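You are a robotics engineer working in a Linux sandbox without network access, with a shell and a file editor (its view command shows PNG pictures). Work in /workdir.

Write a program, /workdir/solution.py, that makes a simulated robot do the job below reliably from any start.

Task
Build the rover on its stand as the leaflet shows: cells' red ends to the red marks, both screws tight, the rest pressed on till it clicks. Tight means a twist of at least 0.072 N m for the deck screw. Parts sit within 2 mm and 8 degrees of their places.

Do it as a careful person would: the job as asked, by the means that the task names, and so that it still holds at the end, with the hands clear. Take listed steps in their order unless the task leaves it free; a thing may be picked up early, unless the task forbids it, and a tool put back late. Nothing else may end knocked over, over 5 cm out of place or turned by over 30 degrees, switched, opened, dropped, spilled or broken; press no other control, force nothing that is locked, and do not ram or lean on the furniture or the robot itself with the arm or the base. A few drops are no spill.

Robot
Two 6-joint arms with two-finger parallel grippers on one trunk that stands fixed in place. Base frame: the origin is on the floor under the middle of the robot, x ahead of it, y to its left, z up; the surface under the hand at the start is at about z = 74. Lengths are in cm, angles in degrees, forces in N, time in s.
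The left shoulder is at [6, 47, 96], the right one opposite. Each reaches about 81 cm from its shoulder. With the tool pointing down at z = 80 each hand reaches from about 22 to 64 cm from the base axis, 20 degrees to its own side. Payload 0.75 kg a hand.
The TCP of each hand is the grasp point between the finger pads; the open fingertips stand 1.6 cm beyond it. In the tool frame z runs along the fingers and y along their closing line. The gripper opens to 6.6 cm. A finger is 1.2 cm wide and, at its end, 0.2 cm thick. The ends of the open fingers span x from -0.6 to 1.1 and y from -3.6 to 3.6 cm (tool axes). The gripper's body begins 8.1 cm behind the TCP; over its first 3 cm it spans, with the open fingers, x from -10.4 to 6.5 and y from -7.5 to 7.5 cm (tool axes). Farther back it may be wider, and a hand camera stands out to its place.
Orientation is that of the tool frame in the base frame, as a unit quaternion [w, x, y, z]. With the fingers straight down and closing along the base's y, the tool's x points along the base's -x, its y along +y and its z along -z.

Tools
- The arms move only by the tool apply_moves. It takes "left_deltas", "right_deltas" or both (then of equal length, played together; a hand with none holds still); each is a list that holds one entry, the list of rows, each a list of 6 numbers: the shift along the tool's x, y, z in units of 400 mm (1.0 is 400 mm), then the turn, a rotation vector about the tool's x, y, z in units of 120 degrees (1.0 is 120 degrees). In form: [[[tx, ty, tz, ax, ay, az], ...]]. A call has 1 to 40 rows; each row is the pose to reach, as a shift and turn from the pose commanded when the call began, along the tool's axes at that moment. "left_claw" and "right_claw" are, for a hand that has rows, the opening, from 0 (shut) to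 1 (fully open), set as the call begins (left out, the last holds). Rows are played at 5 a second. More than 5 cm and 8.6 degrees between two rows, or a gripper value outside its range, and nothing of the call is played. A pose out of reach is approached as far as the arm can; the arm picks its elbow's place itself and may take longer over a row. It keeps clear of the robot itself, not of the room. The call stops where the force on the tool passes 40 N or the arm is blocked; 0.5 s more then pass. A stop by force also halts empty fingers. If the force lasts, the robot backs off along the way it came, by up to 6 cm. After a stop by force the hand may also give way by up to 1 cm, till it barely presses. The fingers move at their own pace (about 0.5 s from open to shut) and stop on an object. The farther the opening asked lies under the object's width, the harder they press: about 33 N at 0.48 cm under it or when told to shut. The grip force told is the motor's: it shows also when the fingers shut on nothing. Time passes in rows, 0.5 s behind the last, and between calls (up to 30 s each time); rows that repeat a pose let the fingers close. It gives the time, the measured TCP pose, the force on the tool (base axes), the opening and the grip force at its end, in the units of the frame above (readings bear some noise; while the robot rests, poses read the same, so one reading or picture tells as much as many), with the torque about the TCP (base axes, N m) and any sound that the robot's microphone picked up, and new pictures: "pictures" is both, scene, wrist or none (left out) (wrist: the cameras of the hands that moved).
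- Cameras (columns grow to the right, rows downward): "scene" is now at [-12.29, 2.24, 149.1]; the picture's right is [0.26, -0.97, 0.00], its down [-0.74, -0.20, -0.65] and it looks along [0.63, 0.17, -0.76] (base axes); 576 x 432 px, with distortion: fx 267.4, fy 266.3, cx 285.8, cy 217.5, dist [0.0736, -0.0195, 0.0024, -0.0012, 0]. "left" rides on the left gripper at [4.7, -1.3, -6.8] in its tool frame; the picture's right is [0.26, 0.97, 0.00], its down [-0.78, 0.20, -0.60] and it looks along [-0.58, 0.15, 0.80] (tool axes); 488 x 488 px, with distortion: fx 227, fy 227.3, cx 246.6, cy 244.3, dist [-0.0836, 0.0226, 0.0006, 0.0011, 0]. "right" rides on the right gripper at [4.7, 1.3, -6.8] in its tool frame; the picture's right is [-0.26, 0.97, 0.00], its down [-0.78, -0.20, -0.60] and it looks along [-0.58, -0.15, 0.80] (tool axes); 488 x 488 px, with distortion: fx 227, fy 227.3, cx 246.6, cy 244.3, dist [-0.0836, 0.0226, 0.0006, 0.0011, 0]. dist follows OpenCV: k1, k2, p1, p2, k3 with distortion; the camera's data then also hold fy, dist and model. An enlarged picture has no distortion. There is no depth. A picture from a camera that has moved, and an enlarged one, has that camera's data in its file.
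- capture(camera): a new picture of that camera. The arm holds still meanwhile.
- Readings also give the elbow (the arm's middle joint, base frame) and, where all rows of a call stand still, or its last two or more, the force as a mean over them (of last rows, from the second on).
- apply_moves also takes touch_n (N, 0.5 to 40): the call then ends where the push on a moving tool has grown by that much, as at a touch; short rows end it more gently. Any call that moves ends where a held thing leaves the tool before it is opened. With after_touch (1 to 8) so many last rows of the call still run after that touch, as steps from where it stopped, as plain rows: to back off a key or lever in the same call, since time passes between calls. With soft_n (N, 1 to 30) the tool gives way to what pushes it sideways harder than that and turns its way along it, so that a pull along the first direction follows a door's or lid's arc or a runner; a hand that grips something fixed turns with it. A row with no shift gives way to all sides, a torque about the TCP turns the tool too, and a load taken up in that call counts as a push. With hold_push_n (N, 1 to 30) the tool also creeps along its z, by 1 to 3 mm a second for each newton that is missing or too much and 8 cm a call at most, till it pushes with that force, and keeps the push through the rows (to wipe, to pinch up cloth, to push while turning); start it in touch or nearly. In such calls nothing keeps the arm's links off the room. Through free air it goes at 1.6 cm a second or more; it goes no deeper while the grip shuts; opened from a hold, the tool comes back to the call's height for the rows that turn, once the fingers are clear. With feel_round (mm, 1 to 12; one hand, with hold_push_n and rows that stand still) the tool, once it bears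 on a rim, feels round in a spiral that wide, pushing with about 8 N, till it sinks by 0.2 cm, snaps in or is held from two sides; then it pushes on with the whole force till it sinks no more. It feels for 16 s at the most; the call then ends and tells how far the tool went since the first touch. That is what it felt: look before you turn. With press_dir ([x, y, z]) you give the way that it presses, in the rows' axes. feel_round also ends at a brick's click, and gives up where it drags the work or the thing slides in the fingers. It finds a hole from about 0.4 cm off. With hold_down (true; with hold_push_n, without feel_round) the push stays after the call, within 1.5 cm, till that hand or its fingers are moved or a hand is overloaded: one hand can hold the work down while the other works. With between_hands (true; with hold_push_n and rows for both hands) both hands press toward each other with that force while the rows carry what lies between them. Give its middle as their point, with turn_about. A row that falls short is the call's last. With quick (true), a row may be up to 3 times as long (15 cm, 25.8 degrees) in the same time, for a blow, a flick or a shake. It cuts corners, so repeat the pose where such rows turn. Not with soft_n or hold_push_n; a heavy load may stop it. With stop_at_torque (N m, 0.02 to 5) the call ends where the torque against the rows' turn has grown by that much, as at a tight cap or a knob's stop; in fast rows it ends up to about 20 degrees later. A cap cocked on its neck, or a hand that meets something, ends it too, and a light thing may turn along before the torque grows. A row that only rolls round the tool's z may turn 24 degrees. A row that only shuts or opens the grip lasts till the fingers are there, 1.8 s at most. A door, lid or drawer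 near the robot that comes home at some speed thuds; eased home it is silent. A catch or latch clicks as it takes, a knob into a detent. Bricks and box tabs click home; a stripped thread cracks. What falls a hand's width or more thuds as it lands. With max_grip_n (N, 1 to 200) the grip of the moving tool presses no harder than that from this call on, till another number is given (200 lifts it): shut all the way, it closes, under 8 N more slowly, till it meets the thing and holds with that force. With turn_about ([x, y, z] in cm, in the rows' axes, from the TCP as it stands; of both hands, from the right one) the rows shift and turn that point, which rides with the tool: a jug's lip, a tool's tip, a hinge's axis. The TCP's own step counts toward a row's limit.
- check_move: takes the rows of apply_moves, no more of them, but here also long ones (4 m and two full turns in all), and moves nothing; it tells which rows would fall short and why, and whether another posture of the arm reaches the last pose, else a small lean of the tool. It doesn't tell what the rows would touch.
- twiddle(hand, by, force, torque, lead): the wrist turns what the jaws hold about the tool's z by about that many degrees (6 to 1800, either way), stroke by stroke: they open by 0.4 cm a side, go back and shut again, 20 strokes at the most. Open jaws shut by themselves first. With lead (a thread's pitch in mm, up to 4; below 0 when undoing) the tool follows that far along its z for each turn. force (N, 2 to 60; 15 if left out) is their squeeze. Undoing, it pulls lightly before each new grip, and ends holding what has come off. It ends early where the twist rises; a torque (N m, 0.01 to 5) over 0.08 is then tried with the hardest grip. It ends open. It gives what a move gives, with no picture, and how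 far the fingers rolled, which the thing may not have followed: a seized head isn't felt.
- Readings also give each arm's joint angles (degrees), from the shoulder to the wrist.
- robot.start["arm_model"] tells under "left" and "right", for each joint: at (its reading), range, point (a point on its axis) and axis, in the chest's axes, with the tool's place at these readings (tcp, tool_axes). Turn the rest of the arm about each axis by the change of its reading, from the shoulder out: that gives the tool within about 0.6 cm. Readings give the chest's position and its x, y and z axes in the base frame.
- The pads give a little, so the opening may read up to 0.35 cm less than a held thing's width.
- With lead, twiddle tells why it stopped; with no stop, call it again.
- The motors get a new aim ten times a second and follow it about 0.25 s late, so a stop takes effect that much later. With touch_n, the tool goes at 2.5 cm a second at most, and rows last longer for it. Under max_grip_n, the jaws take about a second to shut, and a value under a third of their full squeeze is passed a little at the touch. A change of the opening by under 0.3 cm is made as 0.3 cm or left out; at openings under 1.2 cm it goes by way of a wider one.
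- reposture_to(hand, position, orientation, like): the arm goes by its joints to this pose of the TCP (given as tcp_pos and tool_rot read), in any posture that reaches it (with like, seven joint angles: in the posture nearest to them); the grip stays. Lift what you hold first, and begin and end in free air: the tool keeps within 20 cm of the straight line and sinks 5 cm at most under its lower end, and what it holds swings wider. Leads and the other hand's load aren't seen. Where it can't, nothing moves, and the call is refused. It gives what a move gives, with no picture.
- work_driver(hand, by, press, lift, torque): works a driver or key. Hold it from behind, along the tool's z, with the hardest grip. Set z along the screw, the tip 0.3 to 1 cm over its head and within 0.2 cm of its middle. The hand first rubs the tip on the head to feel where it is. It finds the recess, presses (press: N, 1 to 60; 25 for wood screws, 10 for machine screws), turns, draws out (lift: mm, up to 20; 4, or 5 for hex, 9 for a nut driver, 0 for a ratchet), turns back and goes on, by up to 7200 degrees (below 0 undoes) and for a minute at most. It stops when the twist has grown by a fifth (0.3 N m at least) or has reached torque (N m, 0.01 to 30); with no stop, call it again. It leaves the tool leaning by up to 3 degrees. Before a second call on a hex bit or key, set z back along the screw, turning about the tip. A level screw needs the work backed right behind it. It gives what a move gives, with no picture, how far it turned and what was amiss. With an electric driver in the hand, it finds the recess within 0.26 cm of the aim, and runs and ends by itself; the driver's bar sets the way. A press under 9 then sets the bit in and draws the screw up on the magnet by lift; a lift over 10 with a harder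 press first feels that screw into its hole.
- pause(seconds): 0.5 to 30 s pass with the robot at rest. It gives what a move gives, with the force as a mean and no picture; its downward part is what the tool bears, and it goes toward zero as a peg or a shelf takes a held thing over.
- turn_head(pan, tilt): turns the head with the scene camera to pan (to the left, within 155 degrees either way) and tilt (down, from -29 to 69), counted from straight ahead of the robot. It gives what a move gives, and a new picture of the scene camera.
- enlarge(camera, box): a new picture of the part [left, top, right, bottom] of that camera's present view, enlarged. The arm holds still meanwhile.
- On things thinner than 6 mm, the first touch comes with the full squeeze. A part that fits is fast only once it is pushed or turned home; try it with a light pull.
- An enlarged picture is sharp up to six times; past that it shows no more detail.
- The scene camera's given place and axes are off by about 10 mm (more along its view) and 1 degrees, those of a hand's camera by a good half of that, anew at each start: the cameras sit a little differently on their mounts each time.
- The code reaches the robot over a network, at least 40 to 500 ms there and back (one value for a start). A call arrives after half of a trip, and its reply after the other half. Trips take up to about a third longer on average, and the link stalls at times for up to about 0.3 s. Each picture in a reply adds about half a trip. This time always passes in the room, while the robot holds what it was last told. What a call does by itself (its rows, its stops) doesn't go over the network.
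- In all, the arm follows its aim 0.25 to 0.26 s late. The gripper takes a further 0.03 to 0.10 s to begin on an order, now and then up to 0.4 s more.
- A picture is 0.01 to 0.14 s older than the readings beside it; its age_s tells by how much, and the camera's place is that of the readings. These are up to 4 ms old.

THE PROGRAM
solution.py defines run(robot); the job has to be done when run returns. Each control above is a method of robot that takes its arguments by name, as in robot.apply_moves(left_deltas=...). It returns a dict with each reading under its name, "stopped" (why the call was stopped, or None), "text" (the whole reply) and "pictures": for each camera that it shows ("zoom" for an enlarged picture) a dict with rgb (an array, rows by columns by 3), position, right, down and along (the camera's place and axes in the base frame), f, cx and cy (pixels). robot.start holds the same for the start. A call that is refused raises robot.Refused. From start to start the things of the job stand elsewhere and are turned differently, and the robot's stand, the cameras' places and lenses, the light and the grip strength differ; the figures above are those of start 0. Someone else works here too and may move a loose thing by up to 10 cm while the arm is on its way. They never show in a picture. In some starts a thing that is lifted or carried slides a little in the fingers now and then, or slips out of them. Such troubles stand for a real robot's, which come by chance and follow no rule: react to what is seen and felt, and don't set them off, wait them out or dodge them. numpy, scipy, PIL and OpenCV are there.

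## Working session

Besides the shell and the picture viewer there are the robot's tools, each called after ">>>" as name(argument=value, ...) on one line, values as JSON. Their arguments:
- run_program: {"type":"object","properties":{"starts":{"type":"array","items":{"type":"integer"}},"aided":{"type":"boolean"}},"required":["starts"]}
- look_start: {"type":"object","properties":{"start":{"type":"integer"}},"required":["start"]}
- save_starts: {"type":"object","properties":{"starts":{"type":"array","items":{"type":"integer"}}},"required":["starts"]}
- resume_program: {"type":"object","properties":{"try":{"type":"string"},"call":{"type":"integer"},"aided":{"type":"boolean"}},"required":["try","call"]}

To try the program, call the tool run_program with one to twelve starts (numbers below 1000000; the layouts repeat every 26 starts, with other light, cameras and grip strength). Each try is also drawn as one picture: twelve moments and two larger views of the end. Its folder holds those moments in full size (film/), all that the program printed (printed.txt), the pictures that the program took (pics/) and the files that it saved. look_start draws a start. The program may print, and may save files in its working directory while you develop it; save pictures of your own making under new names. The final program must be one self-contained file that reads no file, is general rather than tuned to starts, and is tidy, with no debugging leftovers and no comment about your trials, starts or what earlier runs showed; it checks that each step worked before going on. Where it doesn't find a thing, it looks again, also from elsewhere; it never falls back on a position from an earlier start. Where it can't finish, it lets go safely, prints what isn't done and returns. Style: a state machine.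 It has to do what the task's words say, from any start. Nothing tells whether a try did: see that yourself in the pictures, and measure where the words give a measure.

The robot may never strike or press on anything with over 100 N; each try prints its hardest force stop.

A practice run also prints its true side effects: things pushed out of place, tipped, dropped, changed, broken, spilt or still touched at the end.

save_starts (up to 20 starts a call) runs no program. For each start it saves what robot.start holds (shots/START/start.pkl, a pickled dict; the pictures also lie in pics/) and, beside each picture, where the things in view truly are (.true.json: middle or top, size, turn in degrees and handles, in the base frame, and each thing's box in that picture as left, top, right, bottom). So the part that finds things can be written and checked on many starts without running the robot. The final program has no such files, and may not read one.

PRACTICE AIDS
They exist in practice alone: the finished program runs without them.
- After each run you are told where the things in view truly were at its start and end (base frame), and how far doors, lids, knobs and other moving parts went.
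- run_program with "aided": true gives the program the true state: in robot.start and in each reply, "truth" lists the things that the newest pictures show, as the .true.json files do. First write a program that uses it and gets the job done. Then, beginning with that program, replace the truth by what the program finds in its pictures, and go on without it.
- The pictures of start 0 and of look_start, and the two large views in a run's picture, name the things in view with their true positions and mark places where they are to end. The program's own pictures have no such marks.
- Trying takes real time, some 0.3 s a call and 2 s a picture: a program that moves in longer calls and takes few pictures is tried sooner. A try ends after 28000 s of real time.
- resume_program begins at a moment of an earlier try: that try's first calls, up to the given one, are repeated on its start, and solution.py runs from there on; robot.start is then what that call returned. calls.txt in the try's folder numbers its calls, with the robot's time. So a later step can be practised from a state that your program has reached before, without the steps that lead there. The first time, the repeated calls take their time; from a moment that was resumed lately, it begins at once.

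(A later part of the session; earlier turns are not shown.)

```bash
cd /workdir; cat src/e_arm.py; cat src/f_bench.py
```

```text
# ---------------------------------------------------------------- cameras and arms

class Trouble(Exception):
    """A step did not work out."""


def camera_pose(picture):
    return pose(np.c_[picture["right"], picture["down"], picture["along"]], picture["position"])


class Camera:
    def __init__(self, robot, name):
        first = robot.start["pictures"][name]
        self.robot, self.name, self.tint = robot, name, table_tint(first["rgb"])
        self.size, self.focal = np.array(first["rgb"].shape[1::-1]), first["f"]
        self.centre, self.bulge = np.array([first["cx"], first["cy"]]), first.get("dist", (0, 0))

    def enlarged(self, slopes):
        """An enlarged picture that holds the rays (x, y, 1) with these slopes."""
        slopes = np.clip(slopes, -1.3, 1.3)
        r2 = (slopes ** 2).sum(1, keepdims=True)
        pixels = slopes * (1 + self.bulge[0] * r2 + self.bulge[1] * r2 ** 2) * self.focal + self.centre
        low, high = np.clip(pixels.min(0), 0, self.size), np.clip(pixels.max(0), 0, self.size)
        half = self.size / 2 * np.clip(((high - low) / self.size).max(), 1 / 6, 0.96)
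        middle = np.clip((low + high) / 2, half, self.size - half)
        window = [int(round(v)) for v in np.r_[middle - half, middle + half]]
        return self.robot.enlarge(camera=self.name, box=window)["pictures"]["zoom"]

    def look(self, eye, points, margin):
        """A view of points, with a margin (cm) round them."""
        seen = apply(inv(eye), points)
        depth = np.maximum(seen[:, 2:], 0.5)
        picture = self.enlarged(np.vstack([(seen[:, :2] + m) / depth for m in (-margin, margin)]))
        return View(balanced(picture["rgb"], self.tint), picture["f"], (picture["cx"] - 0.5, picture["cy"] - 0.5), eye)


FULL_OPENING = 6.6
TIPS = shift(0.3, 0, 1.7)  # the frame of the fingertips in that of the tool
STIFFNESS = np.radians([185.0, 200, 325, 63, 70, 20])  # N m a degree
HAND_MIDDLE = np.array([0, 0, -10.0])
FAST, SLOW = (4.0, 7.0), (0.5, 2.0)  # cm and degrees a row

# What is learnt about an arm from pictures: where its base stands, the zeros of its joints, how the camera sits,
# what is left over at the present place, and how the load sits in the fingers.
BASE, ZEROS, MOUNT, LOCAL, GRIP = (np.arange(6) + 6 * k for k in range(5))
DOUBTS = np.array([(1.3, 1.3, 0.3, 0.3, 0.3, 0.8), (0.7, 0.4, 0.4, 3.5, 1.5, 2.2), (0.35, 0.35, 0.6, 0.5, 0.6, 0.6),
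                   (0.025, 0.025, 0.025, 0.08, 0.08, 0.08), (0, 0, 0, 0, 0, 0)])

# How far the motors stop short of their aims: by a bias and a band of friction, both growing with the hand's lever.
BIAS, BIAS_RATE = np.array([(0, 0.13, -0.31, 0, 0, 0), (0, 3.17, 0, 4.6, 2.5, 0)])
BAND, BAND_RATE = np.array([(0.14, 0.33, 0.33, 0.14, 0.15, 0.16), (0, 1.58, 0, 0, 0, 0)])
SCATTER = np.array([0.15, 0.25, 0.3, 0.45, 0.4, 0.45])

# Spheres that cover the hand, in the frame of the fingertips. Those of the fingers, mostly mere points, move with them.
HAND_SPHERES = np.array([(0, y, -11.5, 2.1) for y in (-5.8, -2.9, 0, 2.9, 5.8)] + [
    (-0.2, 0, -15, 3.8), (-0.2, 0, -18.5, 3.6), (-5.2, 0, -14, 2.6), (-8.3, 0, -13.2, 2.8), (3.8, 0, -12.5, 2.4),
    (4.5, -1.3, -9.5, 1.6), (4.5, 1.3, -9.5, 1.6)])
FINGER_SPHERES = np.array([(x, y, -back, 0) for back in (0, 0.4, 0.9, 1.5, 2.2, 3, 4)
                           for x in np.linspace(-0.5 - 0.365 * back, 0.5 + 0.195 * back, 3 if back < 2 else 4)
                           for y in (0.103 * back, 0.143 + 0.448 * back)]
                          + [(x, 1.7, -back, 1.4) for back in (5.8, 8) for x in (-1.6, 0.6)])


def hand_spheres(tips, opening):
    """Centres (..., n, 3) and radii of the spheres of a hand at poses (..., 4, 4) of its fingertips."""
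    local = np.vstack([HAND_SPHERES, FINGER_SPHERES, FINGER_SPHERES * [1, -1, 1, 1]])
    sides = np.repeat([0, 0.5, -0.5], [len(HAND_SPHERES), len(FINGER_SPHERES), len(FINGER_SPHERES)])
    centres = local[:, :3] + (np.asarray(opening)[..., None] * sides)[..., None] * EY
    return centres @ np.swapaxes(tips[..., :3, :3], -1, -2) + tips[..., None, :3, 3], local[:, 3]


class Arm:
    """One arm. Its joints are the motors' angles; its poses are those of the true fingertips on the bench."""

    def __init__(self, robot, hand):
        self.robot, self.hand, self.camera = robot, hand, Camera(robot, hand)
        self.state, self.doubt = np.zeros(DOUBTS.size), np.diag(DOUBTS.ravel() ** 2)
        self.bias, self.band, self.weight = BIAS.copy(), BAND.copy(), 0.0
        self.joints, self.load, self.seat, self.in_step, self.parked = None, None, np.eye(4), False, False
        self.shut = False
        self.read(robot.start)
        self.aim = self.reading
        self.mount = inv(self.reading @ TIPS) @ camera_pose(robot.start["pictures"][hand])

    def read(self, reply):
        w, x, y, z = reply[self.hand + "_tool_rot"]
        self.reading = pose(Rotation.from_quat([x, y, z, w]).as_matrix(), reply[self.hand + "_tcp_pos"])
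        self.opening = reply[self.hand + "_gripper_width"]
        rough = np.delete(reply[self.hand + "_joint angles"], 2).astype(float)
        weights = 1 / np.repeat([0.012, 0.06], 3)
        slopes = rates(functools.partial(forward, self.hand), rough, np.zeros(3)) * weights[:, None]
        left_over = step_to(forward(self.hand, rough), self.reading, np.zeros(3)) * weights
        joints = rough + np.linalg.solve(slopes.T @ slopes + np.eye(6) / 0.03 ** 2, slopes.T @ left_over)
        if self.joints is not None:
            self.forget(np.exp(-norm(joints - self.joints) / 60))
        self.joints = joints

    def forget(self, kept):
        """What was left over at one place holds less at another."""
        fade = np.ones(len(self.state))
        fade[LOCAL] = kept
        self.state = self.state * fade
        self.doubt = self.doubt * np.outer(fade, fade) + np.diag(DOUBTS.ravel() ** 2 * (1 - fade ** 2))

    def shaken(self, point):
        """The work, to which the arm's base is reckoned, may have slid a little about a point."""
        arm = SHOULDER[self.hand] - point
        ways = np.array([(0.1, 0, 0, 0, 0, 0), (0, 0.1, 0, 0, 0, 0), np.r_[np.radians(np.cross(EZ, arm)), EZ] * 0.6])
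        self.doubt[np.ix_(BASE, BASE)] += ways.T @ ways

    def carry(self, load, seat=np.eye(4), doubts=np.zeros(6)):
        """Notes what the fingers hold, where, and how well that is known."""
        self.load, self.seat = load, seat
        self.state[GRIP] = self.doubt[GRIP] = self.doubt[:, GRIP] = 0
        self.doubt[GRIP, GRIP] = np.square(doubts)

    def base(self, state):
        return nudged(np.eye(4), SHOULDER[self.hand], state[BASE])

    def tips(self, joints=None, state=None):
        joints, state = self.joints if joints is None else joints, self.state if state is None else state
        return self.base(state) @ forward(self.hand, joints + state[ZEROS]) @ TIPS @ exp6(state[LOCAL])

    def solve(self, tips):
        """The joints for poses of the fingertips; NaN out of reach."""
        return inverse(self.hand, inv(self.base(self.state)) @ tips @ inv(TIPS @ exp6(self.state[LOCAL]))) - self.state[ZEROS]

    def lens(self, state):
        return self.mount @ exp6(state[MOUNT])

    def eye(self, state=None):
        state = self.state if state is None else state
        return self.tips(None, state) @ self.lens(state)

    def held(self, state=None):
        """The pose of the load in the frame of the fingertips."""
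        return nudged(self.seat, np.zeros(3), (self.state if state is None else state)[GRIP])

    def spread(self, predict, point):
        slopes = rates(predict, self.state, point)
        return slopes @ self.doubt @ slopes.T

    def learn(self, predict, seen, information, point, floor=(0.01, 0.1)):
        """Takes in that a pose, which depends on the state, was seen."""
        slopes = rates(predict, self.state, point)
        noise = np.linalg.inv(information + 1e-4 * np.eye(6)) + np.diag(np.repeat(floor, 3) ** 2)
        gain = np.linalg.solve(slopes @ self.doubt @ slopes.T + noise, slopes @ self.doubt).T
        self.state = self.state + gain @ step_to(predict(self.state), seen, point)
        self.doubt = self.doubt - gain @ slopes @ self.doubt

    def fingers(self):
        """The fingers as (shape, pose) pairs."""
        return [(Shape(solids), self.tips()) for solids in finger_solids(self.opening)]

    def hiding(self):
        """The fingers and their load as (shape, pose) pairs."""
        return self.fingers() + ([(self.load.shape, self.tips() @ self.held())] if self.load else [])

    def spheres(self, joints, opening=None, loaded=True):
        """Centres (..., n, 3) and radii of spheres that cover the arm and its load."""
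        tips, (elbow, wrist) = self.tips(joints), links(self.hand, joints)[:2]
        centres, radii = hand_spheres(tips, self.opening if opening is None else opening)
        limbs = [wrist + (elbow - wrist) * share for share in np.linspace(0, 1, 7)]
        limbs += [elbow + (SHOULDER[self.hand] - elbow) * share for share in (0.17, 0.34, 0.5)]
        load = apply(self.held(), self.load.shape.hull) if self.load and loaded else np.zeros((0, 3))
        load = load @ np.swapaxes(tips[..., :3, :3], -1, -2) + tips[..., None, :3, 3]
        return (np.concatenate([centres, np.stack(limbs, -2), load], -2),
                np.r_[radii, np.full(len(limbs), 4.0), np.zeros(load.shape[-2])])

    def yielding(self, joints, force, point=np.zeros(3)):
        """How far the aims have to lie beyond the joints to give a force at a point of the fingertips' frame."""
        return joint_torques(self.hand, joints, apply(TIPS, point), force) / STIFFNESS

    def aims(self, joints, ways):
        """The aims that bring the motors to these joints as they turn these ways."""
        lever = joint_torques(self.hand, joints, HAND_MIDDLE, EZ)
        return (joints + self.bias + BIAS_RATE * lever + (self.band + BAND_RATE * abs(lever)) * ways
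                + self.yielding(joints, self.weight * EZ))

    def note_lags(self, aim, ways, travel):
        """Learns from where the motors came to rest after a move through free air."""
        miss = aim - self.aims(self.joints, ways)
        if abs(miss).max() > 4:
            self.in_step = False
            raise Trouble(f"the {self.hand} arm did not get where it was sent")
        usual = np.clip(miss, -SCATTER, SCATTER)
        self.bias += (0.8 * (miss - usual) + (0.15 if travel > 5 else 0.3) * usual) * abs(ways)
        self.band = np.clip(self.band + 0.05 * usual * ways, 0.6 * BAND, 1.5 * BAND)

    def play(self, aims, opening=None, **options):
        """Sends tool poses as rows. Gives what was heard meanwhile."""
        steps = np.concatenate([self.aim[None], aims])
        parts = np.ceil(path_lengths(steps, 4.9, 8.4) + 1e-6).astype(int)
        aims = np.concatenate([between(a, b, n + 1)[1:] for a, b, n in zip(steps, steps[1:], parts)])
        if opening is not None:
            self.shut = opening == 0
            options[self.hand + "_claw"] = float(np.clip(opening / FULL_OPENING, 0, 1))
        heard = ""
        for some in np.array_split(aims, -(-len(aims) // 40)):
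            rows = [(log6(inv(self.aim) @ t) / np.repeat([40, 120], 3)).tolist() for t in some]
            reply = self.robot.apply_moves(**{self.hand + "_deltas": [rows]}, **options)
            self.read(reply)
            self.aim, heard = some[-1], heard + str(reply.get("heard") or "")
            if reply["stopped"]:
                self.aim, self.in_step = self.reading, False
                raise Trouble(f"the {self.hand} arm was stopped: {reply['stopped']}")
        return heard

    def paced(self, path, pace):
        """Joints for the rows along a path, with a gentle start and end."""
        lengths = np.maximum(path_lengths(forward(self.hand, path), *pace), abs(np.diff(path, axis=0)).max(1) / 10)
        along = np.r_[0, np.cumsum(lengths + 1e-9)]
        marks = along[-1] - np.array([0.5, 0.15, 0])
        if marks[0] > 0.6:
            marks = np.r_[np.linspace(0.4, marks[0], int(np.ceil(marks[0] - 0.4)) + 1)[:-1], marks]
        return np.transpose([np.interp(marks[marks > 0], along, column) for column in path.T])

    def follow(self, paths, pace=FAST, opening=None, free=True):
        """Moves along paths of joints, making up for the motors' friction."""
        before = self.joints
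        rows = np.vstack([self.paced(path, pace) for path in paths])
        ways = np.tanh(np.diff(np.vstack([before, rows]), axis=0) / 0.004)
        aims = self.aims(np.vstack([before, rows, rows[[-1, -1]]]), np.vstack([0.7 * ways[0], ways, ways[[-1, -1]]]))
        heard = self.play(forward(self.hand, aims), opening)
        if free:
            steady = ways[-1] * (ways[-3:] * ways[-1] > 0.8).all(0)
            self.note_lags(aims[-1], steady, norm(self.joints - before))
        return heard

    def line(self, goal, start=None):
        """The joints on the straight way of the fingertips to a pose."""
        start = self.tips() if start is None else start
        path = self.solve(between(start, goal, int(path_lengths(np.array([start, goal]), 0.5, 2)[0]) + 3))
        if joint_margin(path).min() < -2:
            raise Trouble(f"the {self.hand} arm can't reach")
        return path

    def slide(self, goal, pace=SLOW, **options):
        return self.follow([self.line(goal)], pace, **options)

    def settle(self, goal, within=(0.06, 0.5)):
        """Brings the fingertips to a pose close by, until the motors read it."""
        for _ in range(4):
            if path_lengths(np.array([self.tips(), goal]), *within)[0] < 1:
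                break
            self.slide(goal)

    def push(self, goal, first, last, point, rows=4):
        """With the fingertips held up near a pose, changes the force that a point of their frame gives."""
        joints = self.solve(goal)
        yields = self.yielding(joints, np.linspace(first, last, rows + 1)[[*range(1, rows + 1), -1]], point)
        return self.play(forward(self.hand, self.aims(joints, np.tanh(yields / 0.2)) + yields))

    def feel(self, way, force, width):
        """Feels round for a fit in a spiral of a width (mm), then pushes home. Gives what was heard."""
        direction = (self.base(self.state) @ self.aim)[:3, :3].T @ way
        reply = self.robot.apply_moves(**{self.hand + "_deltas": [[[0] * 6] * 3]}, hold_push_n=force, feel_round=width,
                                       press_dir=direction.tolist())
        self.read(reply)
        self.renew_aim()
        return str(reply.get("heard") or "")

    def relax(self):
        """Takes back any push."""
        self.play(np.array([forward(self.hand, self.aims(self.joints, np.zeros(6)))] * 2))

    def set_opening(self, opening, **options):
        return self.play(np.array([self.aim] * 4), opening, **options)

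    def renew_aim(self):
        """Gives the arm an aim that is known outright: to stay where it is."""
        self.bias = BIAS.copy()
        aim = forward(self.hand, self.aims(self.joints, np.zeros(6)))
< truncated lines 276-373 >
...]).astype(int)
        middle = image[top:bottom, left:right]
        self.scene.tint = table_tint(middle)
        view.image = image * np.float32(balanced(middle, self.scene.tint).mean((0, 1)) / middle.mean((0, 1)))
        return view

    def best_of(self, view, kind, guess_lists, reach, spread, least):
        fits = [locate(view, SHAPES[kind], guesses, reach, spread, drawn(self.things())) for guesses in guess_lists]
        best = max(filter(None, fits), key=lambda fit: fit.score, default=None)
        if not best or best.score < least:
            raise Trouble(f"the {kind} is not in sight")
        return best.pose

    def find_station(self, view):
        """Finds the chassis, levels the view by it, and finds the things that stay where they are."""
        del self.fixtures[3:], self.fitted[:]
        height = TABLE_TOP + PLATE_HEIGHT
        places = seeds(view, "teal", 9, height, drawn(self.things()), self.allowed, 4)
        seen = self.best_of(view, "chassis", [
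            [shift(*place + (view.eye[:3, 3] - place) * nearer) @ spin(0, 0, yaw) for yaw in range(-110, -69, 5)
             for nearer in (-0.03, 0, 0.03)] for place in places], 5, (3, 3, 3, 1, 1, 3), 0.6)
        place = view.ground(view.pixels(seen[None, :3, 3]), height)[0]
        rover = shift(*place) @ spin(0, 0, rotvec(seen)[2])
        self.eye = view.eye = rover @ inv(seen) @ view.eye
        self.add_to_rover(Thing("chassis", rover))
        self.fixtures.append(Thing("stand", rover))
        self.fixtures.append(Thing("leaflet", self.best_of(view, "leaflet", [
            [rover @ shift(x, y, -PLATE_HEIGHT) @ spin(0, 0, yaw) for yaw in range(-28, 29, 4)]
            for x in (-9, 0, 9) for y in (19, 28)], 7, (3, 3, 0.3, 0.5, 0.5, 3), 0.1)))
        places = seeds(view, "red", 7, TABLE_TOP + 18, drawn(self.things()), lambda p: p[:, 0] < 80, 3)
        holder = self.best_of(view, "driver in holder", [yawed([np.eye(4)], place, 8) for place in places],
                              4, (3, 3, 0.3, 0.5, 0.5, 10), 0.5)
        self.holder, self.driver = Thing("holder", holder), Thing("driver", holder @ IN_HOLDER)
        self.fixtures += [self.holder, self.driver]

    def candidates(self, view, kind, count, rests, least, hiding=()):
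        """Up to so many parts of a kind that a view shows and that are not known yet, the likeliest first."""
        small = kind == "screw"
        solid_things = [thing for thing in self.things() if thing.kind != "lump" or small]
        fits, found = [], []

        def allowed(places):
            return self.allowed(places) & (gaps(solid_things, places) > (0.9 if small else -9))

        for fit in search(view, kind, rests, drawn(self.things()) + list(hiding), allowed, count + 14):
            part = Thing(kind, laid(kind, fit.pose))
            seen = view.pixels(apply(fit.pose, part.shape.centre[None]))
            part.pose[:3, 3] += view.ground(seen, part.centre[2])[0] - part.centre
            if fit.score > least and gaps(solid_things, part.points).min() > (0.5 if small else -0.5):
                fits.append((fit.score, part))
                found = []
                for score, other in sorted(fits, key=lambda pair: -pair[0]):
                    if all(norm(other.centre - rival.centre) > 1 for _, rival in found):
                        found.append((score, other))
                if not small and sum(score > 0.8 for score, _ in found) >= count:
                    break
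        return [part for _, part in found[:count]]

    def perched_candidates(self, view, kind, hiding):
        """Parts of a kind that a view shows lying anyhow, on the table or on other things, the likeliest first."""
        shape, things, eye = SHAPES[kind], self.things(), view.eye[:3, 3]
        others, found = drawn(things) + hiding, []
        flat = np.array(yawed(RESTS[kind], (0, 0), 5))[:, :3, :3]
        tipped = Rotation.from_rotvec(self.random.normal(0, 0.25, (400, 3))).as_matrix() @ self.random.choice(flat, 400)
        turns = np.vstack([tipped, Rotation.random(300, self.random).as_matrix()])
        outlines = (shape.hull - shape.centre) @ np.swapaxes(turns, 1, 2)
        for place in seeds(view, LOOKS[kind][0], patch_size(shape), TABLE_TOP, others, self.allowed, 3, True):
            centres = place + np.arange(0, 14, 0.3)[:, None] * unit(eye - place)
            points = centres[:, None, None] + outlines[:, ::2]
            sunk = np.minimum(gaps(things, points, most=0.1), points[..., 2] - TABLE_TOP).min(2) < -0.15
            lowest = np.minimum(len(centres) - sunk[::-1].argmax(0), len(centres) - 1) * sunk.any(0)
            guesses = [pose(rot, centres[k] - rot @ shape.centre) for rot, k in zip(turns, lowest)]
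            fit = locate(view, shape, guesses, 0.3 + 0.6 * shape.radius, (2, 2, 1, 15, 15, 15), others, 12)
            if fit and fit.score > 0.5 and fit.share > 0.3:
                found.append((fit.score, Thing(kind, fit.pose)))
                found[-1][1].perched = True
        return [part for _, part in sorted(found, key=lambda pair: -pair[0])]

    def missing(self, kind):
        return KIT[kind] - sum(thing.kind == kind for thing in self.things() + [arm.load for arm in self.arms if arm.load])

    def survey(self, view):
        """Finds the loose parts afresh."""
        self.loose = []
        self.fixtures = [thing for thing in self.fixtures if thing.kind != "lump"]
        for rests, least in ((USUAL_RESTS, 0.6), (RESTS, 0.52)):
            for kind in KIT:
                if kind == "bumper" and rests is USUAL_RESTS:
                    self.fixtures += [Thing("lump", np.eye(4), shape, -0.2)
                                      for shape in lumps(view, drawn(self.things()), self.allowed)]
                if self.missing(kind) > 0:
                    self.loose += self.candidates(view, kind, self.missing(kind), rests[kind], least)
        if self.outline is None:
            self.outline = ConvexHull(np.vstack([thing.points[:, :2] for thing in self.things()[3:]])).equations

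    def room(self, arm, joints, opening=None, without=()):
        """The least distance of an arm, at joints (..., 6), from the table, the things and the other arm."""
        centres, radii = arm.spheres(joints, opening)
        out = np.minimum(gaps(self.things(without), centres, radii), centres[..., 2] - radii - TABLE_TOP)
        other = self.arms[arm is self.arms[0]]
        if not other.parked:
            others, sizes = other.spheres(other.joints)
            apart = np.linalg.norm(centres[..., radii > 0, None, :] - others[sizes > 0], axis=-1) - sizes[sizes > 0]
            out[..., radii > 0] = np.minimum(out[..., radii > 0], apart.min(-1) - radii[radii > 0] - 3)
        return out.min(-1)

    def route(self, arm, goal, opening=None):
        """Paths that lead an arm to a posture, clear of everything; a load is kept low and over the table."""
        ends = np.array([arm.joints, goal])
        end_room, end_places = self.room(arm, ends, opening), arm.tips(ends)[:, :3, 3]

        def spare(joints, wanted):
            away = np.linalg.norm(arm.tips(joints)[:, None, :3, 3] - end_places, axis=2)
            return self.room(arm, joints, opening) - np.minimum(wanted, (end_room - 0.15 + 0.15 * away).min(1))

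        lifted = [arm.solve(shift(0, 0, up) @ tips) for tips in arm.tips(ends) for up in (2, 5, 10)]
        leaning = [q - (0, lean, 0, 0, 0, 0) for q in np.linspace(*ends, 5) for lean in (3, 7, 13, 21, 32)]
        stray = ends[0] + self.random.random((60, 6)) * (goal - ends[0]) + self.random.normal(
            (0, -12, 0, 0, 0, 0), (10, 12, 15, 25, 20, 25), (60, 6))
        ways = np.vstack([lifted, leaning, stray])
        ways = ways[joint_margin(ways) > 2]
        for wanted in (2.0, 1.0, 0.3):
            nodes = np.vstack([ends, ways[spare(ways, wanted) > 0]])
            places = arm.tips(nodes)[:, :3, 3]
            costs = np.linalg.norm(places[:, None] - places, axis=2) + 0.1 * abs(nodes[:, None] - nodes).sum(2) + 2
            if arm.load:
                costs[:, 2:] += np.maximum(places[2:, 2] - end_places[:, 2].max(), 0) + 20 * (self.inside(places[2:]) < 0)
            queue, reached = [(0.0, 0.0, [0])], {}
            for _ in range(400):
                while queue and queue[0][2][-1] in reached:
                    heapq.heappop(queue)
                if not queue:
                    break
                _, spent, trail = heapq.heappop(queue)
                last = trail[-1]
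                path = sweep(arm.hand, nodes[trail[-2]], nodes[last]) if last else None
                if last and spare(path, wanted).min() < 0:
                    continue
                reached[last] = path
                if last == 1:
                    return [reached[k] for k in trail[1:]]
                for k in set(range(len(nodes))) - set(reached):
                    heapq.heappush(queue, (spent + costs[last, k] + costs[k, 1], spent + costs[last, k], trail + [k]))
        raise Trouble(f"there is no free way for the {arm.hand} arm")

    def go(self, arm, joints, opening=None):
        widest = arm.opening if opening is None else max(opening, arm.opening)
        paths = self.route(arm, joints, widest)
        arm.parked = False
        arm.follow(paths, opening=opening)

    def park(self, arm):
        """Takes an arm out of the way and out of the scene camera's sight."""
        rest = inverse(arm.hand, shift(32, SHOULDER[arm.hand][1] * 50 / 47, 112) @ spin(0, 180, 0))
        if not arm.parked:
            arm.follow(self.route(arm, rest) if self.fitted else [sweep(arm.hand, arm.joints, rest)])
        if not arm.in_step:
            arm.renew_aim()
        arm.parked = True

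    def viewpoints(self, arm, point, distances, tilts=(0, 20, 40, 55)):
        """Free postures in which the fingers point at a place from some way off."""
        turns = [spin(0, 0, way) @ spin(0, 180 - tilt, 0) @ spin(0, 0, roll) for tilt in tilts
                 for way in range(0, 360 if tilt else 1, 30) for roll in range(0, 360, 30)]
        joints = arm.solve(np.array([shift(*point) @ t @ shift(0, 0, -d) for t in turns for d in distances]))
        joints = joints[(joint_margin(joints) > 8) & (joints[:, 2] > 30)]
        return joints[self.room(arm, joints) > 2.5]

    def go_and_face(self, arm, point, distances, like=None):
        """Brings a hand's camera to bear on a point, in a posture like a given one."""
        joints = self.viewpoints(arm, point, distances)
        if not len(joints):
            raise Trouble(f"the {arm.hand} arm can't get a view")
        like = arm.joints if like is None else like
        self.go(arm, joints[(np.linalg.norm(joints - like, axis=1) + 100 * arm.tips(joints)[:, 2, 2]).argmin()])

    def see_fingers(self, arm):
        """Learns how a hand's camera sits from where it shows the fingertips."""
        (shape, tips), eye = arm.fingers()[0], arm.eye()

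        def predict(state):
            return eye @ inv(arm.lens(state))

        view = arm.camera.look(eye, apply(tips, shape.points), 0.8)
        fit = locate(view, shape, [tips], 1.0, arm.spread(predict, shape.centre) + np.diag([0.01] * 3 + [0.1] * 3),
                     arm.fingers()[1:])
        if fit and fit.score > 0.6:
            arm.learn(predict, fit.pose, fit.information, shape.centre, (0.03, 0.5))

    def see(self, arm, shape, predict, points, hiding, least, view=None):
        """Finds a shape whose pose depends on what is known of an arm, and learns from it. Gives the fit, or None."""
        expected = predict(arm.state)
        spread = 2 * arm.spread(predict, shape.centre) + np.diag([0.03] * 3 + [0.3] * 3)
        reach = min(2 * np.sqrt(np.trace(spread[:3, :3])), 5)
        view = view or arm.camera.look(arm.eye(), points, min(reach, 3))
        for count, tries in ((6, 3), (24, 8)):
            steps = [np.zeros(6), *self.random.multivariate_normal(np.zeros(6), spread, count)]
            fit = locate(view, shape, [nudged(expected, apply(expected, shape.centre), step) for step in steps],
                         reach, spread, hiding, tries, True)
            if fit and fit.score > 0.78:
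                break
        if not fit or fit.score < least:
            return None
        arm.learn(predict, fit.pose, fit.information, shape.centre, (0.012, 0.05 + 0.6 / shape.radius))
        return fit

    def see_rover(self, arm, view=None):
        """Learns where an arm is from a view of the rover."""
        eye, rover = arm.eye(), self.rover
        return self.see(arm, self.built, lambda state: eye @ inv(arm.eye(state)) @ rover, apply(rover, self.built.hull),
                        arm.hiding() + drawn(self.loose), 0.62, view)

    def see_load(self, arm, view=None, doubts=GRIP_DOUBTS):
        """Learns how the load sits in the fingers."""
        eye, shape = arm.eye(), arm.load.shape
        arm.carry(arm.load, arm.held(), doubts)
        return self.see(arm, shape, lambda state: eye @ inv(arm.lens(state)) @ arm.held(state),
                        apply(arm.tips() @ arm.held(), shape.hull), arm.fingers() + drawn(self.things()), 0.42, view)

    def see_part(self, arm, part, reach):
        """Finds a loose part anew within a reach of where it was; a wide reach allows for any turn. True if it is there."""
        eye, shape, kind = arm.eye(), part.shape, part.kind
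        view = arm.camera.look(eye, part.points, reach + 0.4)
        guesses, slope = [part.pose], 10 if part.perched else 6 if kind in PROPPED else 1.5
        if reach > 1 and not part.perched:
            guesses += yawed(RESTS[kind], part.centre, 10 if shape.radius > 4 else 15)
        fit = locate(view, shape, guesses, reach, (reach, reach, 0.3 + 0.4 * part.perched, slope, slope, 10),
                     arm.fingers() + drawn(self.things([part])), 6)
        if not fit or fit.score < 0.48 or fit.share < 0.25:
            return False
        seen, rest = inv(eye) @ fit.pose, laid(kind, fit.pose)
        part.perched &= path_lengths(np.array([rest, fit.pose]), 0.4, 8)[0] > 1
        if part.perched or kind in PROPPED:
            part.pose = fit.pose
        else:
            doubt = np.diag(np.square([30, 30, 1.0 if kind == "screw" else 0.08, 1.5, 1.5, 90]))
            doubt += np.linalg.inv(fit.information + 1e-4 * np.eye(6))
            arm.learn(lambda state: eye @ inv(arm.eye(state)) @ rest, fit.pose, np.linalg.inv(doubt), shape.centre)
            part.pose = laid(kind, arm.eye() @ seen)
            ray = apply(arm.eye() @ seen, shape.centre) - arm.eye()[:3, 3]
            part.pose[:3, 3] += arm.eye()[:3, 3] + ray * (part.centre[2] - arm.eye()[2, 3]) / ray[2] - part.centre
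        part.inspected = True
        return True

    def add_to_rover(self, part):
        self.fitted.append(part)
        self.built = Shape([piece for thing in self.fitted if thing.kind != "screw"
                            for piece in moved(inv(self.rover) @ thing.pose, SOLIDS[thing.kind])])
```

```bash
cd /workdir; cat src/c_shapes.py; grep -n "^def \|^class \|^    def \|^[A-Z_, ]* = " src/a_core.py src/b_geom.py src/d_vision.py
```

```text
# ---------------------------------------------------------------- the kit
# The rover's frame: x to the right, y to its rear, z up from the chassis plate's top.
# Each part's frame is parallel to it when the part is fitted (the left motor, wheel and cell are turned).

TABLE_TOP, PLATE_HEIGHT, DECK_TOP = 74.0, 2.8, 4.0
SCREW_HOLES = ((-1.8, -6.2), (1.1, 6.7))


def peg(radius, zs, colour, at):
    return lathe([(radius, zs[0]), (radius, zs[1] - 0.12), (radius - 0.1, zs[1])], colour, at, 12)


def chassis_solids():
    side = frame((3.6, 3.975), 0.957, 3.165, 0.305, 0.745, "teal") + peg(0.295, (0, 0.9), "teal", (4.2, -6.4))
    for x, y in itertools.product((2.17, 5.03), (1.42, 2.98)):
        side += box((x - 0.165, x + 0.165), (y - 0.1, y + 0.1), (0, 0.58), "teal")
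    out = prism(rounded(5.39, 7.49, 0.15) + [0, 0.29], (-0.3, 0), "teal") + mirrored(side, 0)
    for sign, y in ((-1, -1.0), (1, -4.1)):
        out += frame((0, y), 3.343, 0.946, 0.256, 0.795, "black")
        out += box((sign * 3.7, sign * 5.2), (y - 0.7, y + 0.7), (0, 0.01), "red")
    for x, y in SCREW_HOLES:
        out += mirrored(box((x - 0.545, x + 0.545), (y - 0.545, y + 0.545), (0, 3.2), "teal"), 0)
        out += spot(0.422, 3.2, "yellow", (x, y)) + spot(0.228, 3.203, "black", (x, y))
        out += peg(0.25, (3.2, 4.0), "teal", (-x, y))
    return out


def motor_solids():
    def can(radius, flat, ys, colour):
        a = np.linspace(-1, 1, 7) * np.arcsin(flat / radius)
        return solid([(radius * np.sin(k), y, s * radius * np.cos(k)) for y in ys for k in a for s in (1, -1)], colour, 30)

    return (box((-0.935, 0.935), (-0.635, 3.08), (-1.125, 1.125), "yellow", 0.155)
            + can(1.12, 0.91, (-2.74, -0.635), "shiny") + can(1.02, 0.75, (-3.08, -2.74), "black")
            + moved(shift(0, 1.975, 0) @ TO_X, peg(0.27, (0.935, 2.32), "table", (0, 0))))


def clip_solids():
    leg = solid([(x, s * y, z) for x in (1.29, 1.7) for s in (1, -1) for y, z in ((0.5, 0), (0.6, 0.2), (0.6, 2.28))],
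                "orange")
    return box((-1.7, 1.7), (-0.6, 0.6), (2.28, 2.7), "orange", 0.08) + mirrored(leg, 0)


def cell_solids():
    def drum(z0, z1, colour):
        return lathe([(0.805, z0), (0.925, z0 + 0.12), (0.925, z1 - 0.12), (0.805, z1)], colour)

    return moved(TO_X, drum(-3.24, 2.48, "sky") + drum(2.48, 3.24, "red") + spot(0.4, 3.26, "shiny"))


def bumper_solids():
    block = box((3.5, 4.9), (-1.1, 0.7), (0, 1.25), "black", 0.04) + spot(0.32, 1.25, "black", (4.2, 0))
    return box((-5.37, 5.37), (-1.585, -0.96), (0, 1.6), "black", 0.15) + mirrored(block, 0)


def deck_solids():
    out = prism(rounded(2.895, 7.3, 0.42) + [0, 0.3], (-0.8, 0), "grey") + peg(0.25, (0, 0.8), "grey", (0, 4.74))
    for hole in SCREW_HOLES:
        out += mirrored(spot(0.262, 0, "black", hole), 0)
    for x, colour in ((2.0, "red"), (-2.0, "green")):
        out += spot(0.795, 0, colour, (x, -3.1)) + peg(0.24, (0, 0.7), "grey", (x, -3.1))
    for half, y, top in ((0.59, 2.7, 0.6), (0.59, -1.3, 0.6), (0.79, -5.08, 0.7)):
        out += box((-half, half), (y - 0.15, y + 0.15), (0, top), "grey", 0.05)
    return out


def screw_solids(colour):
    return (lathe([(0.45, 0), (0.45, 0.33), (0.38, 0.41)], colour, sides=16)
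            + lathe([(0.15, -1.27), (0.23, -1.17), (0.23, 0)], colour, sides=12))


def controller_solids():
    return (box((-1.9, 1.9), (-2.8, 2.8), (0, 1.0), "black") + box((-1.87, 1.87), (-2.77, 2.77), (1.0, 1.04), "navy")
            + box((-0.47, 0.47), (2.08, 2.85), (1.04, 1.42), "shiny")
            + box((-0.51, 0.51), (-0.6, 0.42), (1.04, 1.17), "black"))


def shield_solids():
    return (mirrored(box((1.155, 1.7), (-1.71, 1.71), (0, 0.85), "black"), 0)
            + box((-1.7, 1.7), (-1.76, 1.76), (0.85, 0.97), "red")
            + mirrored(box((-1.0, 1.0), (1.0, 1.71), (0.97, 1.7), "green", 0.07), 1)
            + box((-0.7, 0.7), (-0.7, 0.7), (0.97, 1.8), "black", 0.07))


def sonar_solids():
    eye = moved(shift(1.31, 0, 2.12) @ TO_Y, rod(0.8, (-0.73, -0.02), "shiny"))
    return (box((-1.39, 1.39), (-0.59, 0.59), (0, 1.05), "orange") + box((-0.85, 0.85), (-0.2, 0.2), (-0.003, 0), "black")
            + box((-2.25, 2.25), (-0.02, 0.29), (1.05, 3.12), "navy") + mirrored(eye, 0))


def dome_solids(colour):
    return lathe([(0.65, 0), (0.65, 1.48), (0.51, 2.0)], colour)


def antenna_solids():
    return (lathe([(0.785, 0), (0.785, 1.6), (0.287, 2.215)], "black")
            + lathe([(0.287, 2.215), (0.216, 5.8), (0.09, 6.0)], "black", sides=12))


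def wheel_solids():
    tyre = lathe([(2.43, 0), (2.6, 0.17), (2.6, 1.69), (2.43, 1.86)], "black", sides=40)
    return moved(TO_X, tyre + rod(0.605, (-0.52, 0), "yellow") + spot(0.28, -0.52, "black")
                 + rod(1.79, (1.86, 1.88), "yellow", sides=32) + spot(0.49, 1.88, "grey"))


def driver_solids():
    """The electric driver, from the tip of its bit."""
    return (lathe([(0.05, 0), (0.29, 0.5), (0.29, 7.0)], "shiny", sides=12) + rod(1.43, (7.0, 8.75), "black")
            + box((-2.09, 2.09), (-2.09, 2.09), (8.75, 19.8), "red", 0.47)
            + mirrored(box((2.0, 2.11), (-1.32, 1.32), (10.2, 16.7), "black"), 0)
            + box((-0.39, 0.39), (-3.1, 0), (7.5, 8.3), "red"))


def stand_solids():
    cheek = box((5.45, 5.85), (-0.8, 0.8), (-2.8, 0), "steel")
    return (box((-4.93, 4.93), (-8.07, 8.77), (-3, -2.75), "steel") + box((-4, 4), (-5.5, 2.5), (-2.75, -0.3), "black")
            + mirrored(moved(shift(0, -3.7, 0), cheek) + moved(shift(0, 0.5, 0), cheek), 0)
            + box((-1, 1), (-7.68, -7.28), (-2.8, 0), "steel") + box((-1, 1), (7.9, 8.3), (-2.8, 0), "steel"))


def leaflet_solids():
    """The board with the leaflet's grid and its darkest pictures, from the middle of its front edge."""
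    def printed(outline, colour):
        return prism(outline, (0, 0.02), colour)

    out = box((-21, 21), (0, 29.7), (-0.5, 0), "table") + box((-21, 21), (-0.3, 0), (-0.5, 0), "black")
    for y in (0.8, 9.5, 18.1, 26.8):
        out += box((-20, 20), (y - 0.04, y + 0.04), (0, 0.02), "table")
    for x in (-20, -12, -4, 4, 12, 20):
        out += box((x - 0.04, x + 0.04), (9.5 if x > 0 else 0.8, 26.8), (0, 0.02), "table")
    out += printed([(-19.7, 20.9), (-16, 23.5), (-12.4, 21.2), (-15.7, 19)], "teal")
    out += printed([(5.7, 22.4), (7.1, 23.8), (10.2, 22.6), (9, 20.8)], "sky")
    return moved(shift(0, 0, 0.3) @ spin(60.5, 0, 0), out) + box((-21, 21), (1, 15), (0, 0.4), "table")


def finger_solids(opening):
    """The fingers in the frame of their tips: first their ends, then their roots."""
    def section(back, grow=0.0):
        return [(x, opening / 2 + y, -back) for x in (-0.5 - 0.365 * back - grow, 0.5 + 0.195 * back + grow)
                for y in (0.103 * back, 0.143 + 0.448 * back + grow)]

    root = solid(section(4.0, 0.05) + section(7.0, 0.2) + [(x, y, -9.7) for x, y, _ in section(5.5)], "black")
    return mirrored(solid(section(0) + section(4.2), "black", 30), 1), mirrored(root, 1)


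SOLIDS = {"chassis": chassis_solids(), "motor": motor_solids(), "clip": clip_solids(), "cell": cell_solids(),
          "bumper": bumper_solids(), "deck": deck_solids(),
          "screw": screw_solids("glitter"), "plain screw": screw_solids("shiny"),
          "controller": controller_solids(), "shield": shield_solids(), "sonar": sonar_solids(),
          "red dome": dome_solids("red"), "green dome": dome_solids("green"), "antenna": antenna_solids(),
          "wheel": wheel_solids(), "driver": driver_solids(), "stand": stand_solids(), "leaflet": leaflet_solids(),
          "holder": box((-5.28, 5.28), (-3.5, 3.5), (0, 7.07), "wood") + spot(0.5, 7.07, "black"),
          "platform": box((-30, 14.5), (-75, 75), (74, 84), "black"), "turret": rod(7, (-12, -1), "black")}
IN_HOLDER = shift(0, 0, 3.0)
SOLIDS["driver in holder"] = SOLIDS["holder"] + moved(IN_HOLDER, SOLIDS["driver"])
SHAPES = {name: Shape(solids) for name, solids in SOLIDS.items()}


def resting(kind, down, raised=0.0):
    """The pose of a part that lies on the face nearest to a direction, with its centre over the origin."""
    shape = SHAPES[kind]
    faces = ConvexHull(shape.points).equations
    face = faces[(faces[:, :3] @ unit(down)).argmax()]
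    t = pose(Rotation.align_vectors([-EZ], [face[:3]])[0].as_matrix())
    return shift(*-apply(t, shape.centre)[:2], raised - face[3]) @ t


# For each kind of part: the colour to look for, and how it can lie. First come the ways in which the kit is laid out.
LOOKS = {"motor": ("yellow", [-EZ, EZ], [-EX]), "clip": ("orange", [EY], [-EZ, EZ, EX]), "cell": ("sky", [-EZ], []),
         "bumper": ("black", [-EZ], [(0, 0.2, 1), -EY, EY]), "deck": ("grey", [-EZ], []),
         "screw": ("glitter", [(0, 1, -0.2)], [EZ]), "controller": ("navy", [-EZ], [EZ, EX, -EX]),
         "shield": ("green", [-EZ], [EZ, EX]), "sonar": ("navy", [(0, -1, -0.08)], [-EZ, (0, 1, 0.15)]),
         "red dome": ("red", [EY], [-EZ]), "green dome": ("green", [EY], [-EZ]), "antenna": ("black", [EY], [-EZ]),
         "wheel": ("black", [-EZ], [EX, (-1, 0, -0.25)])}
TABLE_RESTS = {kind: [(resting(kind, down), 0.0 if k < len(usual) else 0.5) for k, down in enumerate(usual + rare)]
               for kind, (_, usual, rare) in LOOKS.items()}
PROPPED = {"wheel": [resting("wheel", -EZ, 0.4)], "deck": [resting("deck", -EZ, 1.2)]}
USUAL_RESTS = {kind: [t for t, risk in rests if not risk] + PROPPED.get(kind, []) for kind, rests in TABLE_RESTS.items()}
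RESTS = {kind: USUAL_RESTS[kind] + [t for t, risk in rests if risk] for kind, rests in TABLE_RESTS.items()}
KIT = {"deck": 1, "wheel": 2, "motor": 2, "cell": 2, "controller": 1, "sonar": 1, "shield": 1, "clip": 2, "red dome": 1,
       "green dome": 1, "bumper": 1, "antenna": 1, "screw": 2}


def laid(kind, t):
    """The pose nearest to a given one in which a part rests on the table."""
    middle = SHAPES[kind].centre
    x, y, z = apply(t, middle)
    rest = min(RESTS[kind], key=lambda r: angle_between(r[2, :3], t[2, :3]) + abs(apply(r, middle)[2] + TABLE_TOP - z))
    m = t[:3, :3] @ rest[:3, :3].T
    return shift(x, y, TABLE_TOP) @ spin(0, 0, np.degrees(np.arctan2(m[1, 0] - m[0, 1], m[0, 0] + m[1, 1]))) @ rest
src/a_core.py:14:HANDS = ("left", "right")
src/a_core.py:15:EX, EY, EZ = np.eye(3)
src/a_core.py:18:def pose(rot=None, at=(0, 0, 0)):
src/a_core.py:26:def turn(x, y, z):
src/a_core.py:31:def rotvec(rot):
src/a_core.py:35:def shift(x, y, z):
src/a_core.py:39:def spin(x, y, z):
src/a_core.py:43:def inv(t):
src/a_core.py:47:def apply(t, points):
src/a_core.py:51:def unit(v):
src/a_core.py:56:def norm(v):
src/a_core.py:60:def exp6(v):
src/a_core.py:65:def log6(t):
src/a_core.py:69:def nudged(t, point, step):
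src/a_core.py:74:def step_to(a, b, point):
src/a_core.py:79:def between(a, b, count):
src/a_core.py:85:def angle_between(a, b):
src/a_core.py:91:SHOULDER = {"left": np.array([6.0, 47.0, 96.0]), "right": np.array([6.0, -47.0, 96.0])}
src/a_core.py:92:MIRROR = {"left": np.array([-1.0, 1, 1, -1, 1, -1]), "right": np.ones(6)}
src/a_core.py:93:UPPER_ARM, FOREARM, HAND_LENGTH = np.array([5.955, 0, 30.0]), 30.0, 19.97
src/a_core.py:94:JOINT_LOW = np.array([-170.0, -100, 16, -165, 13, -170])
src/a_core.py:95:JOINT_HIGH = np.array([170.0, 68, 172, 165, 123, 170])
src/a_core.py:98:def axis_turns(axis, degrees):
src/a_core.py:109:def links(hand, joints):
src/a_core.py:123:def forward(hand, joints):
src/a_core.py:127:def inverse(hand, tool):
src/a_core.py:143:def joint_margin(joints):
src/a_core.py:148:def joint_torques(hand, joints, point, force):
src/a_core.py:159:def rates(function, values, point, indices=None):
src/a_core.py:167:def path_lengths(poses, shift_unit, turn_unit):
src/b_geom.py:5:COLOURS = ("table", "black", "grey", "steel", "teal", "yellow", "orange", "red", "green", "sky", "navy", "wood", "shiny",
src/b_geom.py:7:TO_X, TO_Y = spin(0, 90, 0), spin(-90, 0, 0)  # these turn a solid's z axis into x and into y
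src/b_geom.py:10:def solid(points, colour, crease=50.0):
src/b_geom.py:15:def box(xs, ys, zs, colour, bevel=0.0):
src/b_geom.py:23:def prism(outline, zs, colour):
src/b_geom.py:27:def lathe(profile, colour, at=(0, 0), sides=24):
src/b_geom.py:35:def rod(radius, zs, colour, at=(0, 0), sides=16):
src/b_geom.py:39:def spot(radius, z, colour, at=(0, 0)):
src/b_geom.py:44:def rounded(half_x, half_y, radius):
src/b_geom.py:51:def moved(t, solids):
src/b_geom.py:55:def mirrored(solids, axis):
src/b_geom.py:60:def frame(centre, half_x, half_y, wall, height, colour):
src/b_geom.py:67:class Shape:
src/b_geom.py:70:    def __init__(self, solids):
src/b_geom.py:91:    def hull(self):
src/b_geom.py:102:    def field(self):
src/b_geom.py:120:    def distance(self, points):
src/b_geom.py:130:def cast(things, rays):
src/d_vision.py:5:TINTS = np.array([  # for each of COLOURS: hue and its leeway, least and most saturation, least and most value
src/d_vision.py:10:BLACK, GLITTER = COLOURS.index("black"), COLOURS.index("glitter")
src/d_vision.py:11:DIRECTIONS = 8
src/d_vision.py:14:def ramp(x):
src/d_vision.py:18:def tones(image):
src/d_vision.py:25:def likeness(hsv, colour):
src/d_vision.py:33:def table_tint(rgb):
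src/d_vision.py:45:def balanced(rgb, tint):
src/d_vision.py:54:class View:
src/d_vision.py:57:    def __init__(self, image, focal, centre, eye):
src/d_vision.py:61:    def flat(self, points):
src/d_vision.py:65:    def pixels(self, points):
src/d_vision.py:68:    def rays(self, pixels):
src/d_vision.py:71:    def ground(self, pixels, height):
src/d_vision.py:76:    def scale(self, point):
src/d_vision.py:80:    def within(self, pixels, margin=0):
src/d_vision.py:83:    def patch(self, low, high, scale):
src/d_vision.py:93:    def painted(self, scale):
src/d_vision.py:107:    def render(self, things, stride=1):
src/d_vision.py:113:    def cover(self, things):
src/d_vision.py:119:    def covering(self, pixels):
src/d_vision.py:124:    def smooth(self):
src/d_vision.py:128:    def hsv(self):
src/d_vision.py:131:    def shows(self, pixels, colours):
src/d_vision.py:135:    def unexplained(self, things, margin, colours=range(len(COLOURS))):
src/d_vision.py:141:    def layers(self, margin):
src/d_vision.py:152:class Sketch:
src/d_vision.py:155:    def __init__(self, view, shape, t, edges=150, faces=200):
src/d_vision.py:194:    def slide(self, windows):
src/d_vision.py:209:    def match(self, view, at, radius):
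src/d_vision.py:230:class Fit:
src/d_vision.py:233:    def __init__(self, t, score, information, share):
src/d_vision.py:237:def pixel_rates(view, points, centre):
src/d_vision.py:247:def refine(view, shape, t, expected, prior, radii, edges):
src/d_vision.py:276:def locate(view, shape, guesses, reach, spread, others=(), tries=3, sampled=False):
src/d_vision.py:327:def seeds(view, colour, size, height, others, allowed, count, on_top=False):
src/d_vision.py:348:def yawed(rests, place, step=15):
src/d_vision.py:353:def patch_size(shape):
src/d_vision.py:357:def search(view, kind, rests, others, allowed, count):
src/d_vision.py:369:def lumps(view, others, allowed):
```

View /workdir/start0/pics/000_scene.png

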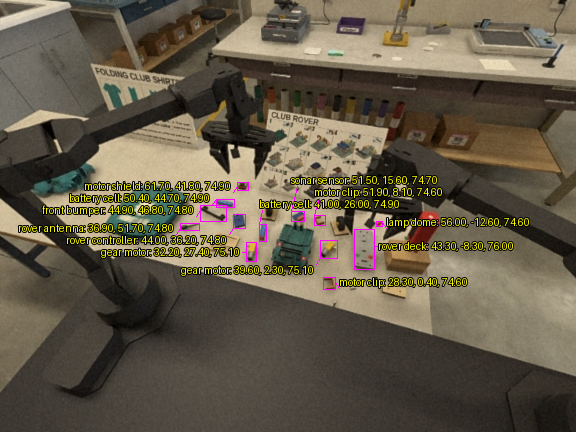

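```bash
cd /workdir; sed -n '274,279p' src/e_arm.py; sed -n '1,97p' src/f_bench.py; ls v | head -60; ls runs
```

```text
        self.bias = BIAS.copy()
        aim = forward(self.hand, self.aims(self.joints, np.zeros(6)))
        x, y, z, w = Rotation.from_matrix(aim[:3, :3]).as_quat().tolist()
        self.read(self.robot.reposture_to(hand=self.hand, position=aim[:3, 3].tolist(), orientation=[w, x, y, z],
                                          like=np.insert(self.joints, 2, 0).tolist()))
        self.aim, self.in_step = aim, True


# ---------------------------------------------------------------- the bench

class Thing:
    def __init__(self, kind, t, shape=None, margin=0.0):
        self.kind, self.pose, self.shape, self.margin = kind, t, shape or SHAPES[kind], margin
        self.inspected, self.perched = False, False

    @property
    def centre(self):
        return apply(self.pose, self.shape.centre)

    @property
    def points(self):
        return apply(self.pose, self.shape.hull)


def drawn(things):
    return [(thing.shape, thing.pose) for thing in things]


def gaps(things, centres, radii=0.0, most=3.0):
    """How far spheres (..., 3) are from the nearest of the things."""
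    flat, radii = centres.reshape(-1, 3), np.broadcast_to(radii, centres.shape[:-1]).ravel()
    out = np.full(len(flat), most)
    for thing in things:
        points = apply(thing.pose, thing.shape.points)
        near = np.arange(len(flat))
        for axis, low, high in zip(range(3), points.min(0), points.max(0)):
            near = near[abs(flat[near, axis] - (low + high) / 2) - thing.margin < (high - low) / 2 + radii[near] + out[near]]
        if len(near):
            distances = thing.shape.distance(apply(inv(thing.pose), flat[near]))
            out[near] = np.minimum(out[near], distances - radii[near] - thing.margin)
    return out.reshape(centres.shape[:-1])


def sweep(hand, start, goal):
    """The joints on a way between two postures: straight for the tool if the arm can do that."""
    joints = np.linspace(start, goal, int(abs(goal - start) @ [0.6, 0.6, 0.4, 0.25, 0.25, 0.15]) + 3)
    tools = forward(hand, joints)
    tools[:, :3, 3] = np.linspace(tools[0, :3, 3], tools[-1, :3, 3], len(tools))
    straight = inverse(hand, tools)
    least = min(0, joint_margin(start), joint_margin(goal)) - 0.01
    return straight if joint_margin(straight).min() > least and abs(np.diff(straight, axis=0)).max() < 6 else joints


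GRIP_DOUBTS, SLID_DOUBTS = np.array([(0.15, 0.04, 0.15, 1.5, 4, 1.5), (0.6, 0.04, 0.6, 3, 18, 3)])


class Bench:
    """What is known about the things on the bench, and how the arms get round them."""

    def __init__(self, robot):
        self.robot, self.scene, self.eye = robot, Camera(robot, "scene"), None
        self.arms = [Arm(robot, hand) for hand in HANDS]
        self.fixtures = [Thing("platform", np.eye(4), margin=2.2)]
        self.fixtures += [Thing("turret", shift(*SHOULDER[hand]), margin=2.2) for hand in HANDS]
        self.loose, self.fitted, self.built, self.outline, self.holder, self.driver = [], [], None, None, None, None
        self.random = np.random.default_rng(0)

    @property
    def rover(self):
        return self.fitted[0].pose

    def things(self, without=()):
        return [thing for thing in self.fixtures + self.fitted + self.loose if thing not in without]

    def inside(self, places):
        """How far places lie within the part of the table on which the job is laid out."""
        return -(places[..., :2] @ self.outline[:, :2].T + self.outline[:, 2]).max(-1)

    @staticmethod
    def allowed(places):
        return (places[:, 0] > 17) & (places[:, 0] < 80) & (abs(places[:, 1]) < 70)

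    def overview(self):
        """One large view of the bench, put together from enlarged pictures of the scene camera."""
        focal, centre, image = 1200.0, np.array([1020.0, 620.0]), np.zeros((1000, 2040, 3), np.float32)

        def spread_out(picture, slopes):
            source = np.float32(slopes * picture["f"] + [picture["cx"] - 0.5, picture["cy"] - 0.5])
            return cv2.remap(picture["rgb"], source, None, cv2.INTER_CUBIC, borderMode=cv2.BORDER_REPLICATE)

        whole = self.scene.enlarged((np.array([(0, 0), (2040, 1000)]) - centre) / focal)
        for left, top in itertools.product(range(0, 2040, 510), range(0, 1000, 334)):
            tile = image[top:top + 334, left:left + 510]
            slopes = (np.dstack(np.meshgrid(*map(np.arange, tile.shape[1::-1]))) + [left, top] - centre) / focal
            picture = self.scene.enlarged(np.array([slopes[y, x] - 0.02 * np.array([2 * x + 1, 2 * y + 1])
                                                    for x in (0, -1) for y in (0, -1)]))
            tile[:] = spread_out(picture, slopes)
            tile *= np.median((spread_out(whole, slopes[::4, ::4]).sum(2) + 1.0) / (tile[::4, ::4].sum(2) + 1))
        view = View(image, focal, centre, camera_pose(picture) if self.eye is None else self.eye)
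        (left, top), (right, bottom) = view.pixels([(62, 30, TABLE_TOP), (32, -15, TABLE_TOP)]).astype(int)
        middle = image[top:bottom, left:right]
        self.scene.tint = table_tint(middle)
        view.image = image * np.float32(balanced(middle, self.scene.tint).mean((0, 1)) / middle.mean((0, 1)))
a.png
b.png
c.png
st.png
002_start1
003_start0
004_start0
005_start0
006_start0
007_start0
008_start1
008_start10
008_start11
008_start12
008_start2
008_start3
008_start4
008_start5
008_start6
008_start7
008_start8
008_start9
009_start1
010_start0
010_start10
010_start11
010_start12
010_start2
010_start3
010_start4
010_start5
010_start6
010_start7
010_start8
010_start9
011_start10
012_start10
013_start1
014_start1
015_start1
015_start2
016_start1
017_start1
018_start0
018_start3
018_start4
018_start7
019_start0
019_start3
019_start4
020_start3
```

```bash
cd /workdir; ls runs/002_start1 runs/002_start1/pics | head -60; ls runs/003_start0/pics | head -40; ls *.png *.txt 2>/dev/null
```

```text
runs/002_start1:
pics

runs/002_start1/pics:
000_left.json
000_left.png
000_right.json
000_right.png
000_scene.json
000_scene.png
000_left.json
000_left.png
000_right.json
000_right.png
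000_scene.json
000_scene.png
001_scene.json
001_scene.png
002_scene.json
002_scene.png
003_zoom.json
003_zoom.png
004_zoom.json
004_zoom.png
005_zoom.json
005_zoom.png
006_zoom.json
006_zoom.png
007_zoom.json
007_zoom.png
008_zoom.json
008_zoom.png
009_zoom.json
009_zoom.png
010_zoom.json
010_zoom.png
011_zoom.json
011_zoom.png
```

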